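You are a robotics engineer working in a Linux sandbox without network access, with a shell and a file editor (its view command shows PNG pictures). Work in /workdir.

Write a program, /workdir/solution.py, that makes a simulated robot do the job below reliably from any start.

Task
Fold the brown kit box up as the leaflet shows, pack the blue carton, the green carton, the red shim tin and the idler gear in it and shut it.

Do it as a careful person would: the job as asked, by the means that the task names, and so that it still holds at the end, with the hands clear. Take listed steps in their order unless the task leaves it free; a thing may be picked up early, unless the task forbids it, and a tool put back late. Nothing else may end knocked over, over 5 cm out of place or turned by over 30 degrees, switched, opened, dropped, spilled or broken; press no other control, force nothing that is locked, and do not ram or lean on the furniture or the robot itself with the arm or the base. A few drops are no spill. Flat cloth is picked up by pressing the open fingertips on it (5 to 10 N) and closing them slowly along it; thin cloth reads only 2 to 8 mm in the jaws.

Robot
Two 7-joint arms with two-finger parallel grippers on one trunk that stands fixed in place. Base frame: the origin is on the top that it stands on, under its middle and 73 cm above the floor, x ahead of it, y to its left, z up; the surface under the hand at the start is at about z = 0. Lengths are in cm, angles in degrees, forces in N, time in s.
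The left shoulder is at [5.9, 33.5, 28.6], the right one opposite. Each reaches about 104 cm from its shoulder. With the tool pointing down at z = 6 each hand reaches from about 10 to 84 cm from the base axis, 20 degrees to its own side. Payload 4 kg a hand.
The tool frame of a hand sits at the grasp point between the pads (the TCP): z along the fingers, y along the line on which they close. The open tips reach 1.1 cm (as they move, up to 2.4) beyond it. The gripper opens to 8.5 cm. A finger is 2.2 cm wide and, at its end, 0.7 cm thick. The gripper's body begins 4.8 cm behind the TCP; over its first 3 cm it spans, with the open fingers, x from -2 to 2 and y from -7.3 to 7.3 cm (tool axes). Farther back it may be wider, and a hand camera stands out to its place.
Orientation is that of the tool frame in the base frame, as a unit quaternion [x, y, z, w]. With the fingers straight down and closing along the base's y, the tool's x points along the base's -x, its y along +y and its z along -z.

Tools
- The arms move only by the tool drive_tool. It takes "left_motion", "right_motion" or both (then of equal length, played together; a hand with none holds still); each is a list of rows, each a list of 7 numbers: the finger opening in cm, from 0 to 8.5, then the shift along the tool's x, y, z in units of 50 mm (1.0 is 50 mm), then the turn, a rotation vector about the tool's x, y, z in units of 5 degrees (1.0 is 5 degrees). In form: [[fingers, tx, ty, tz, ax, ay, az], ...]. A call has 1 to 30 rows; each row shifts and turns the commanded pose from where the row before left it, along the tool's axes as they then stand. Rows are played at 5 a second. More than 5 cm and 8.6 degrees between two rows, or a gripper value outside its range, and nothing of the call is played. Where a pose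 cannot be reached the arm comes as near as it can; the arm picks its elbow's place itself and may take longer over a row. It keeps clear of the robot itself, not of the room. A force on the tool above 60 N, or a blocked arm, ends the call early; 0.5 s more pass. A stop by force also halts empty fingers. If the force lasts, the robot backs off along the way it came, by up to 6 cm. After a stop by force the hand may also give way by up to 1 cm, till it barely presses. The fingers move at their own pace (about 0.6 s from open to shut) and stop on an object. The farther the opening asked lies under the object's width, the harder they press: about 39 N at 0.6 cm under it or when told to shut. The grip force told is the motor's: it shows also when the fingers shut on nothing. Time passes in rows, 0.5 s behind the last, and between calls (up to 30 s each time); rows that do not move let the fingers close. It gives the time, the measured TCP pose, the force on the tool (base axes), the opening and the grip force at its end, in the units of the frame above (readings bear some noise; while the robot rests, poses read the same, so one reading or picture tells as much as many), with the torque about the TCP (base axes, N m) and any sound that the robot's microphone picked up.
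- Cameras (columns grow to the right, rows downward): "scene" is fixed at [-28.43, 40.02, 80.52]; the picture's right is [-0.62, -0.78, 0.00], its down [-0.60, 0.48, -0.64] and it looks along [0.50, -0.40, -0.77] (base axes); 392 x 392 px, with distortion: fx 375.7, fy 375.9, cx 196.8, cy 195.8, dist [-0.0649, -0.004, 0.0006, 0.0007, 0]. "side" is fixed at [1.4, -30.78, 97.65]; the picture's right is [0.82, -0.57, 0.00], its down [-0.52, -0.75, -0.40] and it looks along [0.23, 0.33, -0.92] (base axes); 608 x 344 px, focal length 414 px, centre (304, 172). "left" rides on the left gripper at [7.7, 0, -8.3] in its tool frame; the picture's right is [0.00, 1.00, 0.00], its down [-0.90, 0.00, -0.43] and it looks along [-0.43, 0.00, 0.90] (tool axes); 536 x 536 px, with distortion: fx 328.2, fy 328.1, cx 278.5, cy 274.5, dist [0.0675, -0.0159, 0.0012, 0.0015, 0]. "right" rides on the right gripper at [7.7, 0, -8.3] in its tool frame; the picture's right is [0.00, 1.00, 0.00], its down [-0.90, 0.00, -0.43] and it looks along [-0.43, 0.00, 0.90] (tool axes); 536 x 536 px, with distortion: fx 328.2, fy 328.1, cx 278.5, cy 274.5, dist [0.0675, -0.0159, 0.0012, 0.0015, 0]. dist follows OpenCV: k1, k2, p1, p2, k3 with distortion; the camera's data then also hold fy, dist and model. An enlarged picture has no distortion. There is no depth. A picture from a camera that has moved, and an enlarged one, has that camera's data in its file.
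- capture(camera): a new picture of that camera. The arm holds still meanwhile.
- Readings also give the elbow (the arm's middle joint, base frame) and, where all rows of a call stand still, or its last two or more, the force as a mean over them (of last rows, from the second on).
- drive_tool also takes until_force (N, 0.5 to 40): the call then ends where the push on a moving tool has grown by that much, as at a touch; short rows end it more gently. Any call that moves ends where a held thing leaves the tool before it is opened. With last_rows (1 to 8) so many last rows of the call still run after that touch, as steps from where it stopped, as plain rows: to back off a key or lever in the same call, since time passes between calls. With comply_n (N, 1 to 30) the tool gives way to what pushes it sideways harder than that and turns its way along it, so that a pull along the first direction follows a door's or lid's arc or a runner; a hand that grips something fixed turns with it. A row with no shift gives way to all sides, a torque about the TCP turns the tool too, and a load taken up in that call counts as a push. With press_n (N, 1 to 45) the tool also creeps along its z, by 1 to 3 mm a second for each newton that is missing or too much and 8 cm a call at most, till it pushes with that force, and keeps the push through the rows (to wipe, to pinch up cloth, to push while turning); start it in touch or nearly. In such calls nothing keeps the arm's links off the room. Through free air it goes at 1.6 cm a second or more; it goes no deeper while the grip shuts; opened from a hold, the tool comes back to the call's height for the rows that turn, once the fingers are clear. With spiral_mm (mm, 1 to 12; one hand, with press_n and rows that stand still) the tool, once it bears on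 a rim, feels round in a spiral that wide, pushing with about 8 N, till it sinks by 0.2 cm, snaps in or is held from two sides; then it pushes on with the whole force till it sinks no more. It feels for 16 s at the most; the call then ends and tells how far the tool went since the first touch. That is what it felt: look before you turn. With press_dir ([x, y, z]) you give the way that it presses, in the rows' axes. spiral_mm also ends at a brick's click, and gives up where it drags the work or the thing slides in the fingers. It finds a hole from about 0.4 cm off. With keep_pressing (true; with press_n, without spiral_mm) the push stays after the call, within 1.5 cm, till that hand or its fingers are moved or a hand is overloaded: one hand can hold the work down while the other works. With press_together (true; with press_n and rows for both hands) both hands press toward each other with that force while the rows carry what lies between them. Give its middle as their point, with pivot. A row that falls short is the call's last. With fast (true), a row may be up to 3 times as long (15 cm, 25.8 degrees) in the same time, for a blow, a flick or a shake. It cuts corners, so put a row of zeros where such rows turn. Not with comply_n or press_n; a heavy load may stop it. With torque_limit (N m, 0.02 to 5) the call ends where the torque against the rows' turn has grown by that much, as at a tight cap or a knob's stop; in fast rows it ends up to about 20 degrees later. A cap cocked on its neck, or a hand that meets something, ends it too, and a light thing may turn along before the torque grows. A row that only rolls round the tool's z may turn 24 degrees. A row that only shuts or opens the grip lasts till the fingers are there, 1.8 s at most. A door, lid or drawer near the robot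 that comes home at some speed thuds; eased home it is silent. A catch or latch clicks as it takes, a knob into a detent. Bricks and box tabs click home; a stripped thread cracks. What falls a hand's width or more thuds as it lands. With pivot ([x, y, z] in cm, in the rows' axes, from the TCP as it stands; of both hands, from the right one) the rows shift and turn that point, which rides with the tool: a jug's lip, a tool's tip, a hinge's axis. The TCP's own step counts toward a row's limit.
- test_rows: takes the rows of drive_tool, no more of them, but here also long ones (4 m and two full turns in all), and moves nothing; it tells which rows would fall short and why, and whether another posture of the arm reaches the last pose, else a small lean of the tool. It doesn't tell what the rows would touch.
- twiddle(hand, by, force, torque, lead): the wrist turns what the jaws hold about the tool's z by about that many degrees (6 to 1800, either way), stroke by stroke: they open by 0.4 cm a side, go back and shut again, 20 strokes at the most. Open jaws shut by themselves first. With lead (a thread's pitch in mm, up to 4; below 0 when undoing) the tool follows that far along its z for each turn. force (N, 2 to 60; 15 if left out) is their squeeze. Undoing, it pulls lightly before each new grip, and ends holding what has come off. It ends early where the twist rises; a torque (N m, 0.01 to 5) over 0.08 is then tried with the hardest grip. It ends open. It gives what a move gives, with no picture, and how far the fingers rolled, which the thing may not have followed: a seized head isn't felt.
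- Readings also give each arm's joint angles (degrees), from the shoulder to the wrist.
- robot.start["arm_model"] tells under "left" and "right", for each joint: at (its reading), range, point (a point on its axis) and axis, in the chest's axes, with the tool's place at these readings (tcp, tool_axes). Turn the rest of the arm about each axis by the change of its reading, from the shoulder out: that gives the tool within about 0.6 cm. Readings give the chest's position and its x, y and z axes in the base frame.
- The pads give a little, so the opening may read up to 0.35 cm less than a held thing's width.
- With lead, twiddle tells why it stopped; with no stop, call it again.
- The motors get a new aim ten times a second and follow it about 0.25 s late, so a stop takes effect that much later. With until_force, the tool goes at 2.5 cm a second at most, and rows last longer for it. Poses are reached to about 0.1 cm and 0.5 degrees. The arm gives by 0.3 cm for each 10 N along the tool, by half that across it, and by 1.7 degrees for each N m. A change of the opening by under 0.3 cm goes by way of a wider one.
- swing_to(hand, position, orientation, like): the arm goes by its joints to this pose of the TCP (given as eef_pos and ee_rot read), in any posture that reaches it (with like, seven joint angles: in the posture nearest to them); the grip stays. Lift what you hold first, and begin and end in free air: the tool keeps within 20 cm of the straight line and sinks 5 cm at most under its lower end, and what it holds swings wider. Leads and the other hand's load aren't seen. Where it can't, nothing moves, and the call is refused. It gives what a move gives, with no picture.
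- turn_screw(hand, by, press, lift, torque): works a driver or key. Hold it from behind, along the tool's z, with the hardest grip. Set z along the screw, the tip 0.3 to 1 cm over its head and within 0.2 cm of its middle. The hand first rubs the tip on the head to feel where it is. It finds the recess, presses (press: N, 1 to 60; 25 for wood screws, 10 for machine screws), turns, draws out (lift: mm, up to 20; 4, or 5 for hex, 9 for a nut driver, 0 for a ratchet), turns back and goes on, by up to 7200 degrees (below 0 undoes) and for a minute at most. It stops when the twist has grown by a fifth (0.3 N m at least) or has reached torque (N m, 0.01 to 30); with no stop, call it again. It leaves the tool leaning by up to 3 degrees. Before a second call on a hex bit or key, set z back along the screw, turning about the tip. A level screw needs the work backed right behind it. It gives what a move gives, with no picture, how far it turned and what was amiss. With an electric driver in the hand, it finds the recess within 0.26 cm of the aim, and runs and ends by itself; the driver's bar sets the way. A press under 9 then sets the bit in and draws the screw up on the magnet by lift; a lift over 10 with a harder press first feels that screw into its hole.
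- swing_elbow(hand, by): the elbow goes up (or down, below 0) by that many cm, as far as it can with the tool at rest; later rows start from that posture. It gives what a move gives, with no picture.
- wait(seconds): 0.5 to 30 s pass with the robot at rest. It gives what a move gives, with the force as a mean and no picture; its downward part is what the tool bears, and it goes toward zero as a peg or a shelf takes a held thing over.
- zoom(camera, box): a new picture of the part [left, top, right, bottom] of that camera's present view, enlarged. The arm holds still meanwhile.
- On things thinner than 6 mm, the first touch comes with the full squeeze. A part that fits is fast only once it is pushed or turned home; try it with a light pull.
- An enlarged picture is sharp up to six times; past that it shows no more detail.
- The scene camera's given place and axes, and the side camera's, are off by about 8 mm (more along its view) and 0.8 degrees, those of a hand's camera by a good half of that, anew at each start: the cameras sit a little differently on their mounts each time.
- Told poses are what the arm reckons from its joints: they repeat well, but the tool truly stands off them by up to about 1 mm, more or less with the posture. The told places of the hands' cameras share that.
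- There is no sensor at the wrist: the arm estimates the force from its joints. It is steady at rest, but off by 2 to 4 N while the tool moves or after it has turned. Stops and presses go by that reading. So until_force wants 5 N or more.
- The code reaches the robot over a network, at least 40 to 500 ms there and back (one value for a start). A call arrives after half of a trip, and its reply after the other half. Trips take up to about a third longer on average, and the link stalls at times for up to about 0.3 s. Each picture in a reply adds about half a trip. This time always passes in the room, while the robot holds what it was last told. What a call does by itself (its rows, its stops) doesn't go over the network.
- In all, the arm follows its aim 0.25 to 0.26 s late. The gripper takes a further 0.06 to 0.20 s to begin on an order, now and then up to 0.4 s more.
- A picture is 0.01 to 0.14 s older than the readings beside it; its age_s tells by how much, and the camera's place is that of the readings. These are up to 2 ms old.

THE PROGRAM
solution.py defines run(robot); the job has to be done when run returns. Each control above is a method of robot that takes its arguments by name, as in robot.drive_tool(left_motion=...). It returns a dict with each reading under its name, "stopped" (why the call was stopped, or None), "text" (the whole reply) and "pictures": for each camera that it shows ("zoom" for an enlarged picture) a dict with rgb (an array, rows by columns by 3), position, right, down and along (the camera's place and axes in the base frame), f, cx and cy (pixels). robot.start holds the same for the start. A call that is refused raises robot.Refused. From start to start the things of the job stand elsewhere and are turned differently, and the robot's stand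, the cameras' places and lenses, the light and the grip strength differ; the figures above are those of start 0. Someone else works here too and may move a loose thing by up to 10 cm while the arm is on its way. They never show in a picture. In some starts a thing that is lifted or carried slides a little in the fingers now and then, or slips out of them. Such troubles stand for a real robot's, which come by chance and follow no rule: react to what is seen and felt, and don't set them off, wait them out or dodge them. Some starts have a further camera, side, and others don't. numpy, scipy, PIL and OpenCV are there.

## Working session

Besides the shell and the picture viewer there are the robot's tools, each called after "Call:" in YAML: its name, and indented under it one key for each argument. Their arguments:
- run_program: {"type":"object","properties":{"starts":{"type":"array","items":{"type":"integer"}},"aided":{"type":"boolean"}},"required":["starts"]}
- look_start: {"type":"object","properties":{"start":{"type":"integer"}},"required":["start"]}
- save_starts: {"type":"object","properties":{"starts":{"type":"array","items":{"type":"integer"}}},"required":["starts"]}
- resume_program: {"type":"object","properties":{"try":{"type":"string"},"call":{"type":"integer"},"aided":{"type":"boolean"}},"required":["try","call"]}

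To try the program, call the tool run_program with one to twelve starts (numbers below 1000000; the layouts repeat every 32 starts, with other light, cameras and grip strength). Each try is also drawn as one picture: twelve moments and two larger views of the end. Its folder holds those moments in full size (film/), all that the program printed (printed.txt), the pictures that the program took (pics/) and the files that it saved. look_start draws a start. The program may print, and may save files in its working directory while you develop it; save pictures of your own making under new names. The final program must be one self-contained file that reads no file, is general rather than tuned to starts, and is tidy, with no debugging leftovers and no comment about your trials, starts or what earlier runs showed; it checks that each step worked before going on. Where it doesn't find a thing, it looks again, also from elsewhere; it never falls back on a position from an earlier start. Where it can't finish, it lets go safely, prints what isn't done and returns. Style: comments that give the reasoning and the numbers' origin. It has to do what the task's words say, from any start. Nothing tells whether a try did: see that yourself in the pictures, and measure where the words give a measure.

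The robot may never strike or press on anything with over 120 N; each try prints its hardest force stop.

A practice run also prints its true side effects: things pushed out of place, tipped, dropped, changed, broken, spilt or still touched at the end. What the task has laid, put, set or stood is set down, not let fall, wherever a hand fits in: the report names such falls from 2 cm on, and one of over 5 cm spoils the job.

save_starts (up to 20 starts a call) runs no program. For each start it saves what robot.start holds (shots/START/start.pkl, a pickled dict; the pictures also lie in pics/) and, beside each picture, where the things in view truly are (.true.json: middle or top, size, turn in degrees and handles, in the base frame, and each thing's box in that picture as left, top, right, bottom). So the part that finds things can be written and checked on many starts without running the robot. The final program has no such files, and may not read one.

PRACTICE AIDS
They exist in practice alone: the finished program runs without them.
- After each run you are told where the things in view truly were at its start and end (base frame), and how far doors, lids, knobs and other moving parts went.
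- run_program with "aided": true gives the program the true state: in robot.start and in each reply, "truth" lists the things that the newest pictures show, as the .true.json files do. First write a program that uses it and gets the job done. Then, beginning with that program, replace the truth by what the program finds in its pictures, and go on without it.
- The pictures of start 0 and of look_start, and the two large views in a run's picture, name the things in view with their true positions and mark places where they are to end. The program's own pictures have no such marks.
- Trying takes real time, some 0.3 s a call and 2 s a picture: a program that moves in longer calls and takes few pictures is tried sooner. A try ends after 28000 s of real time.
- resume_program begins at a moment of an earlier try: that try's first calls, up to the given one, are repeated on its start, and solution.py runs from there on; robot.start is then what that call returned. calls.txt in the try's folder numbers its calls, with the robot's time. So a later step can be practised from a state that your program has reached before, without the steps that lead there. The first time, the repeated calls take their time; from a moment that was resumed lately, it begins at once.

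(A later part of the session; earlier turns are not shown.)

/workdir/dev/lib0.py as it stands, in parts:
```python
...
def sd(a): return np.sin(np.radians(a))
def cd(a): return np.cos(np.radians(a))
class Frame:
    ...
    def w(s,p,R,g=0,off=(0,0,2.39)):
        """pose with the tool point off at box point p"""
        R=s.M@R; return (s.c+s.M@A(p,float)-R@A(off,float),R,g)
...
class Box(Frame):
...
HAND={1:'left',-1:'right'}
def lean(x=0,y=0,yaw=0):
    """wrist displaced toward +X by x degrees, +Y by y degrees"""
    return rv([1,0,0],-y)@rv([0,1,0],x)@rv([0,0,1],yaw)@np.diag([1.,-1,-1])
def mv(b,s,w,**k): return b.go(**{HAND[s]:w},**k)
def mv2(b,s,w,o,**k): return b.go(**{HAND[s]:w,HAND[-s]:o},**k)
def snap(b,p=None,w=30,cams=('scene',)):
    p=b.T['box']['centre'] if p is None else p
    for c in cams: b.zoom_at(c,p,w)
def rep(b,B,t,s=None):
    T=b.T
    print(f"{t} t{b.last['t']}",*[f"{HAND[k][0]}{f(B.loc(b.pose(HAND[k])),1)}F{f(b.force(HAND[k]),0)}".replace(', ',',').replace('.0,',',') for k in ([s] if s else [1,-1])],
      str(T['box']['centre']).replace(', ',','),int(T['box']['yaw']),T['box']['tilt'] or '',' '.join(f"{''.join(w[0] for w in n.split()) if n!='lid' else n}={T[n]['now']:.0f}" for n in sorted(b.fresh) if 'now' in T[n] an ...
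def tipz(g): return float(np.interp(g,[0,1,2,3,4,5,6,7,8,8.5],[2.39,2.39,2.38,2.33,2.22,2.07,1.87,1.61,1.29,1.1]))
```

Call:
resume_program:
  try: "015_start31"
  call: 43
  aided: true

```text
start 31: the program ran to its end; ended at 105 s after 22 calls; force stops 0; side effects: kit box is still touched; kit box inner is still touched; picture: runs/016_start31/film.png
truly, at the start (base frame, cm): brown kit box middle [25.8, 4.0, 0.2], turned 92.0 degrees; blue carton middle [17.8, -17.1, 1.0], turned 82.0 degrees; brown kit box inside top [25.6, 4.0, 0.3], turned 92.0 degrees; green carton middle [8.0, -22.8, 0.9], turned -4.0 degrees; red shim tin middle [28.8, 34.9, 0.9], turned 161.0 degrees; idler gear middle [22.3, 24.4, 0.9], turned -35.0 degrees; brown kit box left front ear middle [35.5, -6.9, 0.2], turned to -0.0 degrees (shut 90.0, open 0.0); brown kit box wall top middle [37.3, 4.5, 0.2], turned to -0.0 degrees (shut 90.0, open 0.0); brown kit box front wall middle [34.9, 4.4, 0.2], turned to -0.0 degrees (shut 90.0, open 0.0); brown kit box inner wall middle [39.8, 4.6, 0.2], turned to -0.0 degrees (shut 90.0, open 0.0); brown kit box left side middle [26.2, -7.3, 0.2], turned to 0.0 degrees (shut 90.0, open 0.0); brown kit box right front ear middle [34.6, 15.7, 0.2], turned to -0.0 degrees (shut 90.0, open 0.0); brown kit box left back ear middle [17.2, -7.6, 0.2], turned to 0.0 degrees (shut 90.0, open 0.0); brown kit box back wall middle [16.7, 3.7, 0.2], turned to -0.0 degrees (shut 90.0, open 0.0); brown kit box right side middle [25.4, 15.4, 0.2], turned to 0.0 degrees (shut 90.0, open 0.0); brown kit box right back ear middle [16.4, 15.0, 0.2], turned to 0.0 degrees (shut 90.0, open 0.0)
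truly, at the end (base frame, cm): brown kit box middle [31.2, 1.4, 0.1], turned 93.0 degrees; blue carton middle [17.8, -17.1, 1.0], turned 82.0 degrees; brown kit box inside top [31.0, 1.4, 0.3], turned 93.0 degrees; green carton middle [8.0, -22.8, 0.9], turned -4.0 degrees; red shim tin middle [28.8, 34.9, 0.9], turned 161.0 degrees; idler gear middle [22.3, 24.4, 0.9], turned -35.0 degrees; brown kit box wall top middle [37.1, 1.7, 4.6], turned to 48.9 degrees (shut 90.0, open 0.0); brown kit box inner wall middle [34.8, 1.6, 5.4], turned to 13.4 degrees (shut 90.0, open 0.0); brown kit box front wall middle [37.7, 1.7, 2.3], turned to 99.1 degrees (shut 90.0, open 0.0); brown kit box left side middle [31.6, -8.4, 2.2], turned to 71.1 degrees (shut 90.0, open 0.0); brown kit box left front ear middle [36.4, -6.1, 2.9], turned to 127.2 degrees (shut 90.0, open 0.0); brown kit box left back ear middle [22.6, -8.8, 2.2], turned to -0.4 degrees (shut 90.0, open 0.0); brown kit box back wall middle [22.1, 1.0, 0.2], turned to 0.2 degrees (shut 90.0, open 0.0); brown kit box right front ear middle [35.7, 9.5, 2.9], turned to 127.4 degrees (shut 90.0, open 0.0); brown kit box right side middle [30.7, 11.3, 2.2], turned to 70.9 degrees (shut 90.0, open 0.0); brown kit box right back ear middle [21.7, 10.9, 2.2], turned to -0.8 degrees (shut 90.0, open 0.0)
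truly, parts that move: brown kit box left front ear turns from 90 (shut) to 0 (open) degrees: -0 at the start, -4.9 to 155.6 on the way, 127.2 at the end; brown kit box wall top turns from 90 (shut) to 0 (open) degrees: -0 at the start, -7.5 to 48.9 on the way, 48.9 at the end; brown kit box front wall turns from 90 (shut) to 0 (open) degrees: -0 at the start, -0.4 to 99.1 on the way, 99.1 at the end; brown kit box inner wall turns from 90 (shut) to 0 (open) degrees: -0 at the start, -2.4 to 14.1 on the way, 13.4 at the end; brown kit box left side turns from 90 (shut) to 0 (open) degrees: 0 at the start, 0 to 137.7 on the way, 71.1 at the end; brown kit box right front ear turns from 90 (shut) to 0 (open) degrees: -0 at the start, -3.6 to 155.4 on the way, 127.4 at the end; brown kit box left back ear turns from 90 (shut) to 0 (open) degrees: 0 at the start, -4.8 to 0.2 on the way, -0.4 at the end; brown kit box back wall turns from 90 (shut) to 0 (open) degrees: -0 at the start, -0 to 0.2 on the way, 0.2 at the end
```

```bash
cd /workdir && ./lg 300; ./vw 3 450
```

```text
/workdir/runs/016_start31
22:13:47
start t80.9 l[13.7,0,6.1]F[-0,2,-2.0] r[-2,-3.9,0.6]F[-1,-5,33.0] [31.3,1.3,0.1] 92  lfe=78 ls=63 rfe=79 rs=63
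[[0.0, 0.99, -0.12], [1.0, -0.0, 0.0], [-0.0, -0.12, -0.99]]
push t84.2 l[13.7,-0.1,0.1]F[2,2,-2.0] [31.3,1.3,0.1] 92  lfe=78 ls=63 rfe=79 rs=63
lift t85.7 l[13.5,-0.1,1.7]F[6,2,-2.0] [31.3,1.4,0.1] 92  fw=6 iw=4 lfe=78 ls=63 rfe=79 rs=63 wt=4
lift t86.6 l[13.1,-0,2.8]F[5,2,-3.0] [31.3,1.4,0.1] 92  fw=10 iw=7 lfe=78 ls=63 rfe=79 rs=63 wt=8
lift t87.6 l[12.7,-0,3.9]F[5,3,-3.0] [31.3,1.4,0.1] 92  fw=14 iw=10 lfe=78 ls=63 rfe=79 rs=63 wt=12
lift t88.6 l[11.6,-0,4.9]F[-1,2,-2.0] [31.3,1.4,0.1] 92  lfe=78 ls=63 rfe=79 rs=63
rel t89.8 l[15,0,-0.5]F[-2,6,5.0] [31.3,1.4,0.2] 92  iw=-2 lfe=78 ls=63 rfe=79 rs=63 wt=-8
under t94.3 l[14.1,0.1,3.6]F[8,6,2.0] [31.1,1.4,0.1] 93  fw=3 iw=14 lfe=78 ls=63 rfe=79 rs=63 wt=42
75 t95.9 l[9.7,-0.1,7.6]F[2,4,-3.0] [31.1,1.4,0.1] 93  fw=47 iw=10 lfe=78 ls=63 rfe=79 rs=63 wt=42
90 t97.1 l[7.7,0,8.2]F[1,3,-2.0] [31.1,1.4,0.1] 93  fw=62 iw=10 lfe=78 ls=63 rfe=79 rs=63 wt=40
15 t98.9 l[7.6,-0.1,8.3]F[0,2,-2.0] [31.1,1.4,0.1] 93  fw=70 iw=10 lfe=80 ls=63 rfe=80 rs=63 wt=40
30 t100.1 l[7.4,-0.1,8.0]F[1,2,1.0] [31.1,1.4,0.1] 93  fw=75 iw=10 lfe=86 ls=63 rfe=86 rs=63 wt=42
45 t101.4 l[7.2,-0.1,7.3]F[1,4,1.0] [31.2,1.4,0.1] 93  fw=80 iw=12 lfe=93 ls=63 rfe=94 rs=63 wt=45
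60 t102.5 l[6.5,-0.1,6.7]F[-0,3,2.0] [31.2,1.4,0.1] 93  fw=88 iw=12 lfe=106 ls=64 rfe=106 rs=64 wt=45
75 t103.5 l[6.2,-0.1,5.9]F[-1,4,4.0] [31.2,1.4,0.1] 93  fw=96 iw=12 lfe=118 ls=68 rfe=118 rs=67 wt=45
90 t104.5 l[5.9,-0.2,5.4]F[-2,3,10.0] [31.2,1.4,0.1] 93  fw=99 iw=13 lfe=127 ls=71 rfe=127 rs=71 wt=49
65 104.6 s zoom
```

View /workdir/v/a.png

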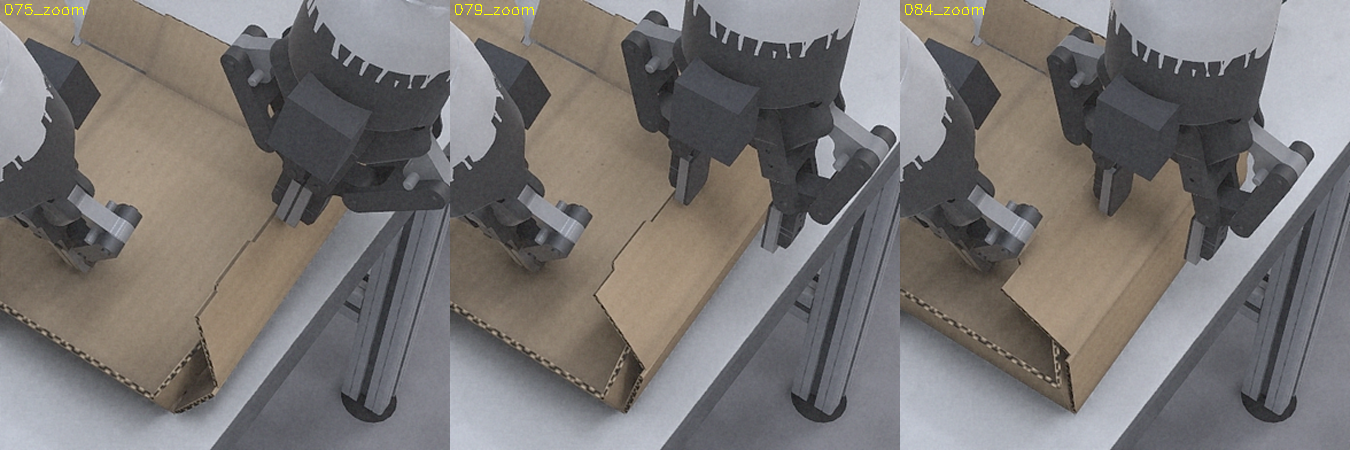

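```bash
cd /workdir && cat > dev/steps.py <<'E'
def hold_and(b,B,s,w,at=(0,2),deep=.7):
    H=lean(y=-s*20); x,y=at
    mv2(b,s,w,[B.w([x,-s*y,6],H),B.w([x,-s*y,1.2],H)])
    mv(b,-s,[B.w([x,-s*y,.5-deep-.3],H)],step=.4)
def side(b,s,seq):
    B=Box(b); D=lean(); W=lambda y,z:B.w([0,s*(y+.65),z],D)
    hold_and(b,B,s,[W(14.1,6),W(14.1,1)])
    mv(b,s,[W(14,-.03),W(12.85,-.03)],step=.35)
    mv(b,s,[W(9.15+r*cd(a),r*sd(a)) for a,r in ((4,3.7),(8,3.6),(14,3.5),(20,3.4),(28,3.4),(36,3.4),(45,3.4))]); rep(b,B,'lift',s)
    r=3.6; arc=lambda k:W(9.15+r*cd(k)+.15*sd(k),.15+r*sd(k)-.15*cd(k))
    for top,wait in seq:
        mv(b,s,[arc(k) for k in np.linspace(55,top,8)],hold=int(wait*5)); rep(b,B,f'over{top} {wait}',s)
        mv(b,s,[arc(k) for k in np.linspace(top,60,6)[1:]]); rep(b,B,'rel',s)
    mv(b,s,[W(11.5,6)])
def ear(b,s,e=1,top=135,wait=2):
    B=Box(b); D=lean()
    W=lambda a,z,r=3.8:B.w([e*(6.6+r*cd(a)+1.1*sd(a)),s*(9.3-r*sd(a)+.65*cd(a)),z],D)
    mv(b,s,[W(-45,6),W(-45,1.5)])
    mv(b,s,[W(a,1.5) for a in np.linspace(-20,top,8)],hold=wait*5); rep(b,B,'ear',s)
    mv(b,s,[W(100,1.5),W(70,2),W(70,7)]); rep(b,B,'rel',s)
def up(b,s,h=6): mv(b,s,[(b.cmd[HAND[s]][0]+[0,0,h],None,None)])
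E
cat > dev/e6.py <<'E'
def main(b):
    side(b,1,((145,2),(145,4),(145,10))); up(b,-1); side(b,-1,((160,0),(175,0),(175,3))); ear(b,-1); up(b,1)
    B=Box(b); hold_and(b,B,1,[B.w([8,12,6],lean())]); ear(b,1); up(b,-1)
    B=Box(b); s=1
    R=lean(x=7,yaw=90); g=4.3
    W=lambda x,z:B.w([x,0,z],R,g,(0,g/2,tipz(g)))
    H=lean(x=-10,y=-20,yaw=-90)
    mv2(b,s,[B.w([17,8,7],lean(yaw=45)),W(17,6),W(17,1)],[B.w([-2,-4,7],H),B.w([-2,-4,1.2],H)])
    mv(b,-s,[B.w([-2,-4,-.2],H)],step=.4)
    mv(b,s,[W(16.8,.08),W(15.6,.08)],step=.35); rep(b,B,'push',s)
    for L in (((2,8.7),(4,8.6),(7,8.5),(10,8.4),(14,8.3),(18,8.15)),((22,8),(26,7.8)),((30,7.6),(35,7.3)),((42,7.1),(50,6.9))):
        mv(b,s,[W(6.9+r*cd(a),.08+r*sd(a)) for a,r in L]); rep(b,B,'lift',s)
    snap(b,B.c+[5,0,3],24)
E
cat dev/lib0.py dev/steps.py dev/e6.py > solution.py
```

```text
(no output)
```

Call:
resume_program:
  try: "009_start31"
  call: 9
  aided: true

```text
start 31: the program ran to its end; ended at 120 s after 43 calls; force stops 0; side effects: kit box is still touched; picture: runs/017_start31/film.png
truly, at the start (base frame, cm): brown kit box middle [25.8, 4.0, 0.2], turned 92.0 degrees; blue carton middle [17.8, -17.1, 1.0], turned 82.0 degrees; brown kit box inside top [25.6, 4.0, 0.3], turned 92.0 degrees; green carton middle [8.0, -22.8, 0.9], turned -4.0 degrees; red shim tin middle [28.8, 34.9, 0.9], turned 161.0 degrees; idler gear middle [22.3, 24.4, 0.9], turned -35.0 degrees; brown kit box left front ear middle [35.5, -6.9, 0.2], turned to -0.0 degrees (shut 90.0, open 0.0); brown kit box wall top middle [37.3, 4.5, 0.2], turned to -0.0 degrees (shut 90.0, open 0.0); brown kit box front wall middle [34.9, 4.4, 0.2], turned to -0.0 degrees (shut 90.0, open 0.0); brown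 kit box inner wall middle [39.8, 4.6, 0.2], turned to -0.0 degrees (shut 90.0, open 0.0); brown kit box left side middle [26.2, -7.3, 0.2], turned to 0.0 degrees (shut 90.0, open 0.0); brown kit box right front ear middle [34.6, 15.7, 0.2], turned to -0.0 degrees (shut 90.0, open 0.0); brown kit box left back ear middle [17.2, -7.6, 0.2], turned to 0.0 degrees (shut 90.0, open 0.0); brown kit box back wall middle [16.7, 3.7, 0.2], turned to -0.0 degrees (shut 90.0, open 0.0); brown kit box right side middle [25.4, 15.4, 0.2], turned to 0.0 degrees (shut 90.0, open 0.0); brown kit box right back ear middle [16.4, 15.0, 0.2], turned to 0.0 degrees (shut 90.0, open 0.0)
truly, at the end (base frame, cm): brown kit box middle [31.4, 1.4, 0.2], turned 94.0 degrees; blue carton middle [17.8, -17.1, 1.0], turned 82.0 degrees; brown kit box inside top [31.2, 1.4, 0.3], turned 94.0 degrees; green carton middle [8.0, -22.8, 0.9], turned -4.0 degrees; red shim tin middle [28.8, 34.9, 0.9], turned 161.0 degrees; idler gear middle [22.3, 24.4, 0.9], turned -35.0 degrees; brown kit box left side middle [32.1, -8.0, 2.3], turned to 82.7 degrees (shut 90.0, open 0.0); brown kit box front wall middle [40.4, 2.1, 0.2], turned to 0.4 degrees (shut 90.0, open 0.0); brown kit box wall top middle [42.9, 2.3, 0.3], turned to 14.9 degrees (shut 90.0, open 0.0); brown kit box inner wall middle [45.3, 2.5, 0.9], turned to -1.1 degrees (shut 90.0, open 0.0); brown kit box back wall middle [22.3, 0.7, 0.2], turned to 0.3 degrees (shut 90.0, open 0.0); brown kit box left back ear middle [23.6, -9.9, 2.1], turned to -30.5 degrees (shut 90.0, open 0.0); brown kit box left front ear middle [38.8, -4.8, 2.6], turned to 82.0 degrees (shut 90.0, open 0.0); brown kit box right front ear middle [38.0, 8.9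, 2.8], turned to 77.9 degrees (shut 90.0, open 0.0); brown kit box right side middle [30.6, 11.0, 2.3], turned to 77.7 degrees (shut 90.0, open 0.0); brown kit box right back ear middle [21.7, 10.3, 2.2], turned to -0.6 degrees (shut 90.0, open 0.0)
truly, parts that move: brown kit box left front ear turns from 90 (shut) to 0 (open) degrees: -0 at the start, -77 to 149.2 on the way, 82 at the end; brown kit box wall top turns from 90 (shut) to 0 (open) degrees: -0 at the start, -0 to 15.8 on the way, 14.9 at the end; brown kit box front wall turns from 90 (shut) to 0 (open) degrees: -0 at the start, -0 to 11.1 on the way, 0.4 at the end; brown kit box inner wall turns from 90 (shut) to 0 (open) degrees: -0 at the start, -1.1 to 14.1 on the way, -1.1 at the end; brown kit box left side turns from 90 (shut) to 0 (open) degrees: 0 at the start, 0 to 160.3 on the way, 82.7 at the end; brown kit box right front ear turns from 90 (shut) to 0 (open) degrees: -0 at the start, -8 to 142 on the way, 77.9 at the end; brown kit box left back ear turns from 90 (shut) to 0 (open) degrees: 0 at the start, -77 to 0.2 on the way, -30.5 at the end; brown kit box back wall turns from 90 (shut) to 0 (open) degrees: -0 at the start, -1.1 to 0.4 on the way, 0.3 at the end
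```

```bash
cd /workdir && ./lg 300; ./vw 3 450
```

```text
/workdir/runs/017_start31
22:17:20
lift t35.7 l[-0.1,13,2.5]F[-1,18,-1.0] [31.3,1.2,0.2] 92  rs=36
over145 2 t39.9 l[-0,7,2.6]F[-2,7,2.0] [31.3,1.2,0.2] 92  rbe=-7 rfe=-7 rs=138
rel t41.5 l[-0.1,11.8,3.5]F[-2,5,2.0] [31.3,1.2,0.2] 92  rs=68
over145 4 t47.6 l[-0,7.1,2.5]F[-0,8,1.0] [31.3,1.2,0.2] 92  rbe=-7 rfe=-7 rs=138
rel t49.3 l[-0.1,11.8,3.5]F[-3,6,3.0] [31.3,1.3,0.2] 92  rs=67
over145 10 t62.0 l[-0,7.1,2.5]F[-1,7,2.0] [31.3,1.3,0.2] 92  rbe=-8 rfe=-8 rs=138
rel t63.6 l[-0.1,11.7,3.5]F[-1,5,3.0] [31.3,1.3,0.2] 92  rs=70
lift t72.5 r[-0.1,-13,2.4]F[3,-14,6.0] [31.3,1.4,0.1] 92  ls=35 rs=69
over160 0 t74.7 r[0,-6.7,2.2]F[-2,-8,21.0] [31.3,1.4,0.1] 92  lbe=-17 lfe=-17 ls=144 rs=69
rel t76.3 r[0,-11.7,3.5]F[-1,-2,14.0] [31.3,1.4,0.1] 92  lbe=-6 lfe=-6 ls=69 rs=69
over175 0 t78.5 r[0,-6.5,1.9]F[-3,-14,38.0] [31.3,1.4,0.1] 92  lbe=-31 lfe=-31 ls=149 rs=69
rel t80.0 r[0,-11.6,3.6]F[-0,0,12.0] [31.3,1.4,0.2] 92  lbe=-17 lfe=-18 ls=72 rs=69
over175 3 t85.2 r[0.1,-6.4,1.3]F[-1,-8,22.0] [31.3,1.4,0.1] 92  lbe=-77 lfe=-77 ls=160 rs=69
rel t86.8 r[-0.1,-11.7,3.1]F[1,3,1.0] [31.3,1.4,0.2] 92  lbe=-40 lfe=-39 ls=91 rs=69
ear t93.0 r[4.7,-6.1,1.5]F[2,1,1.0] [31.5,1.4,0.2] 94  lbe=-30 lfe=149 ls=84 rs=69
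rel t94.3 r[9,-5.9,7.1]F[2,1,1.0] [31.5,1.3,0.2] 94  lbe=-30 lfe=82 ls=83 rs=69
ear t103.8 l[4.7,6.1,1.5]F[-1,4,-4.0] [31.4,1.4,0.2] 94  lbe=-30 lfe=82 ls=83 rfe=142 rs=80
rel t105.3 l[8.9,6,7.0]F[-1,3,-4.0] [31.4,1.4,0.2] 94  lbe=-30 lfe=82 ls=83 rfe=78 rs=78
push t114.4 l[13.8,0,0.2]F[5,2,-1.0] [31.4,1.4,0.2] 94  lbe=-30 lfe=82 ls=83 rfe=78 rs=78
lift t116.2 l[13.1,0.1,2.8]F[6,4,-1.0] [31.4,1.4,0.1] 94  fw=9 iw=9 lbe=-30 lfe=82 ls=83 rfe=78 rs=78 wt=10
lift t117.2 l[12.5,0.1,3.8]F[8,6,0.0] [31.4,1.4,0.1] 94  fw=11 iw=14 lbe=-30 lfe=82 ls=83 rfe=78 rs=78 wt=16
lift t118.3 l[10.6,0,4.3]F[1,2,-2.0] [31.4,1.4,0.2] 94  lbe=-30 lfe=82 ls=83 rfe=78 rs=78 wt=15
lift t119.3 l[9.1,0,5.4]F[-0,3,-2.0] [31.4,1.4,0.2] 94  lbe=-30 lfe=82 ls=83 rfe=78 rs=78 wt=15
52 119.5 s zoom
```

```bash
cd /workdir && cat > dev/e7.py <<'E'
def main(b):
    B=Box(b); s=1
    R=lean(x=20,yaw=90)
    W=lambda x,z:B.w([x,0,z],R,0,(0,-.65,2.39))
    mv(b,s,[W(17,5),W(17,.55)],hold=1)
    mv(b,s,[W(15.8,.55),W(15.2,1.2),W(14.6,2.4),W(13.6,4)],step=.6); rep(b,B,'under',s)
    R=lean(x=10,yaw=90)
    mv(b,s,[W(6.9+r*cd(a)+.15*sd(a),.15+r*sd(a)-.15*cd(a)) for a,r in ((45,7.4),(55,7.5),(65,7.6),(75,7.7))]); rep(b,B,'75',s)
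    R=lean(yaw=90)
    mv(b,s,[W(7.05,7.9)],step=1); rep(b,B,'90',s)
    def P(ph,r=3.2):
        w=min(ph*.75,90)
        return 6.9-.65*sd(w)-r*sd(ph)+.15*cd(ph),4.45+.65*cd(w)+r*cd(ph)+.15*sd(ph)
    for ph in (30,45,60,75,90):
        x,z=P(ph); g=min(3.7,ph/15); mv(b,s,[B.w([x,0,z],R,g,(0,-g/2-.65,tipz(g)))],step=.7); rep(b,B,ph,s)
    snap(b,B.c+[5,0,3],24)
    for ph in (100,115,130,145,160,170):
        x,z=P(ph); g=min(3.9,7.05-x); mv(b,s,[B.w([7.05,0,z],R,g,(0,g/2,tipz(g)))],step=.5); rep(b,B,f"{ph} g{b.last['left_finger_gap']}",s)
        if ph in(130,160): snap(b,B.c+[5,0,3],24)
    mv(b,s,[B.w([6.6,0,1.3],R,.6)],hold=2); rep(b,B,f"pinch g{b.last['left_finger_gap']}",s);snap(b,B.c+[5,0,3],24)
    mv(b,s,[B.w([6.6,0,1.3],R,3)],hold=2); rep(b,B,f"open g{b.last['left_finger_gap']}",s);snap(b,B.c+[5,0,3],24)
E
cat dev/lib0.py dev/steps.py dev/e7.py > solution.py
```

```text
(no output)
```

Call:
resume_program:
  try: "017_start31"
  call: 50
  aided: true

```text
start 31: the program ran to its end; ended at 143 s after 23 calls; force stops 0; side effects: kit box is still touched; picture: runs/018_start31/film.png
truly, at the start (base frame, cm): brown kit box middle [25.8, 4.0, 0.2], turned 92.0 degrees; blue carton middle [17.8, -17.1, 1.0], turned 82.0 degrees; brown kit box inside top [25.6, 4.0, 0.3], turned 92.0 degrees; green carton middle [8.0, -22.8, 0.9], turned -4.0 degrees; red shim tin middle [28.8, 34.9, 0.9], turned 161.0 degrees; idler gear middle [22.3, 24.4, 0.9], turned -35.0 degrees; brown kit box left front ear middle [35.5, -6.9, 0.2], turned to -0.0 degrees (shut 90.0, open 0.0); brown kit box wall top middle [37.3, 4.5, 0.2], turned to -0.0 degrees (shut 90.0, open 0.0); brown kit box front wall middle [34.9, 4.4, 0.2], turned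 to -0.0 degrees (shut 90.0, open 0.0); brown kit box inner wall middle [39.8, 4.6, 0.2], turned to -0.0 degrees (shut 90.0, open 0.0); brown kit box left side middle [26.2, -7.3, 0.2], turned to 0.0 degrees (shut 90.0, open 0.0); brown kit box right front ear middle [34.6, 15.7, 0.2], turned to -0.0 degrees (shut 90.0, open 0.0); brown kit box left back ear middle [17.2, -7.6, 0.2], turned to 0.0 degrees (shut 90.0, open 0.0); brown kit box back wall middle [16.7, 3.7, 0.2], turned to -0.0 degrees (shut 90.0, open 0.0); brown kit box right side middle [25.4, 15.4, 0.2], turned to 0.0 degrees (shut 90.0, open 0.0); brown kit box right back ear middle [16.4, 15.0, 0.2], turned to 0.0 degrees (shut 90.0, open 0.0)
truly, at the end (base frame, cm): brown kit box middle [31.4, 1.4, 0.2], turned 94.0 degrees; blue carton middle [17.8, -17.1, 1.0], turned 82.0 degrees; brown kit box inside top [31.2, 1.4, 0.3], turned 94.0 degrees; green carton middle [8.0, -22.8, 0.9], turned -4.0 degrees; red shim tin middle [28.8, 34.9, 0.9], turned 161.0 degrees; idler gear middle [22.3, 24.4, 0.9], turned -35.0 degrees; brown kit box front wall middle [40.4, 2.1, 0.2], turned to 0.3 degrees (shut 90.0, open 0.0); brown kit box left side middle [32.1, -8.0, 2.3], turned to 82.7 degrees (shut 90.0, open 0.0); brown kit box wall top middle [42.9, 2.3, 0.3], turned to 15.4 degrees (shut 90.0, open 0.0); brown kit box left front ear middle [38.9, -4.8, 2.6], turned to 81.9 degrees (shut 90.0, open 0.0); brown kit box right front ear middle [38.0, 9.0, 2.8], turned to 77.9 degrees (shut 90.0, open 0.0); brown kit box inner wall middle [45.3, 2.5, 0.9], turned to 0.1 degrees (shut 90.0, open 0.0); brown kit box back wall middle [22.3, 0.7, 0.2], turned to 0.3 degrees (shut 90.0, open 0.0); brown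 kit box left back ear middle [23.6, -9.9, 2.1], turned to -30.5 degrees (shut 90.0, open 0.0); brown kit box right side middle [30.6, 11.0, 2.3], turned to 77.7 degrees (shut 90.0, open 0.0); brown kit box right back ear middle [21.7, 10.3, 2.2], turned to -0.5 degrees (shut 90.0, open 0.0)
truly, parts that move: brown kit box left front ear turns from 90 (shut) to 0 (open) degrees: -0 at the start, -77 to 149.2 on the way, 81.9 at the end; brown kit box wall top turns from 90 (shut) to 0 (open) degrees: -0 at the start, -0 to 15.8 on the way, 15.4 at the end; brown kit box front wall turns from 90 (shut) to 0 (open) degrees: -0 at the start, -0 to 11.1 on the way, 0.3 at the end; brown kit box inner wall turns from 90 (shut) to 0 (open) degrees: -0 at the start, -1.1 to 14.1 on the way, 0.1 at the end; brown kit box left side turns from 90 (shut) to 0 (open) degrees: 0 at the start, 0 to 160.3 on the way, 82.7 at the end; brown kit box right front ear turns from 90 (shut) to 0 (open) degrees: -0 at the start, -8 to 142 on the way, 77.9 at the end; brown kit box left back ear turns from 90 (shut) to 0 (open) degrees: 0 at the start, -77 to 0.2 on the way, -30.5 at the end; brown kit box back wall turns from 90 (shut) to 0 (open) degrees: -0 at the start, -1.1 to 0.4 on the way, 0.3 at the end
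```

```bash
cd /workdir && ./lg 300; ./vw 5 360
```

```text
/workdir/runs/018_start31
22:21:23
under t123.6 l[14.3,-0.1,3.7]F[-2,2,-3.0] [31.4,1.4,0.2] 94  lbe=-30 lfe=82 ls=83 rfe=78 rs=78 wt=15
75 t125.2 l[9.8,-0,7.5]F[0,3,-4.0] [31.4,1.4,0.2] 94  lbe=-30 lfe=82 ls=83 rfe=78 rs=78 wt=15
90 t126.4 l[7.8,0,7.9]F[0,3,-2.0] [31.4,1.4,0.2] 94  lbe=-30 lfe=82 ls=83 rfe=78 rs=78 wt=15
30 t127.4 l[6.9,-0.1,7.9]F[0,3,-2.0] [31.4,1.4,0.2] 94  lbe=-30 lfe=82 ls=83 rfe=78 rs=78 wt=15
45 t128.7 l[6.6,-0,7.3]F[0,3,-1.0] [31.4,1.4,0.2] 94  lbe=-30 lfe=82 ls=83 rfe=78 rs=78 wt=15
60 t129.6 l[6.4,-0,6.5]F[-1,3,-2.0] [31.4,1.4,0.2] 94  lbe=-30 lfe=82 ls=83 rfe=78 rs=78 wt=15
75 t130.6 l[5.9,-0.1,5.6]F[-1,2,-3.0] [31.4,1.4,0.2] 94  lbe=-30 lfe=82 ls=83 rfe=78 rs=78 wt=15
90 t131.6 l[5.7,-0.1,4.7]F[-1,2,-1.0] [31.4,1.4,0.2] 94  lbe=-30 lfe=82 ls=83 rfe=78 rs=78 wt=15
100 g3.92 t133.3 l[5.2,-0,4.0]F[-0,2,-2.0] [31.4,1.4,0.2] 94  lbe=-30 lfe=82 ls=83 rfe=78 rs=78 wt=15
115 g3.74 t134.8 l[5.2,-0,3.1]F[-1,2,-2.0] [31.4,1.4,0.2] 94  lbe=-30 lfe=82 ls=83 rfe=78 rs=78 wt=15
130 g3.36 t136.3 l[5.5,-0,2.4]F[0,2,-4.0] [31.4,1.4,0.2] 94  lbe=-30 lfe=82 ls=83 rfe=78 rs=78 wt=15
145 g2.76 t137.4 l[5.8,0,1.8]F[-0,3,-2.0] [31.4,1.4,0.2] 94  lbe=-30 lfe=82 ls=83 rfe=78 rs=78 wt=15
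160 g2.03 t138.4 l[6.1,-0.1,1.5]F[-2,4,-1.0] [31.4,1.4,0.2] 94  lbe=-30 lfe=82 ls=83 rfe=78 rs=78 wt=15
170 g1.57 t139.8 l[6.3,0,1.3]F[-2,3,-2.0] [31.4,1.4,0.2] 94  lbe=-30 lfe=82 ls=83 rfe=78 rs=78 wt=15
pinch g0.53 t141.0 l[6.6,-0,1.3]F[-3,2,-3.0] [31.4,1.4,0.2] 94  lbe=-30 lfe=82 ls=83 rfe=78 rs=78 wt=15
open g3.01 t142.7 l[6.6,-0,1.3]F[-3,2,-3.0] [31.4,1.4,0.2] 94  lbe=-30 lfe=82 ls=83 rfe=78 rs=78 wt=15
73 142.8 s zoom
```

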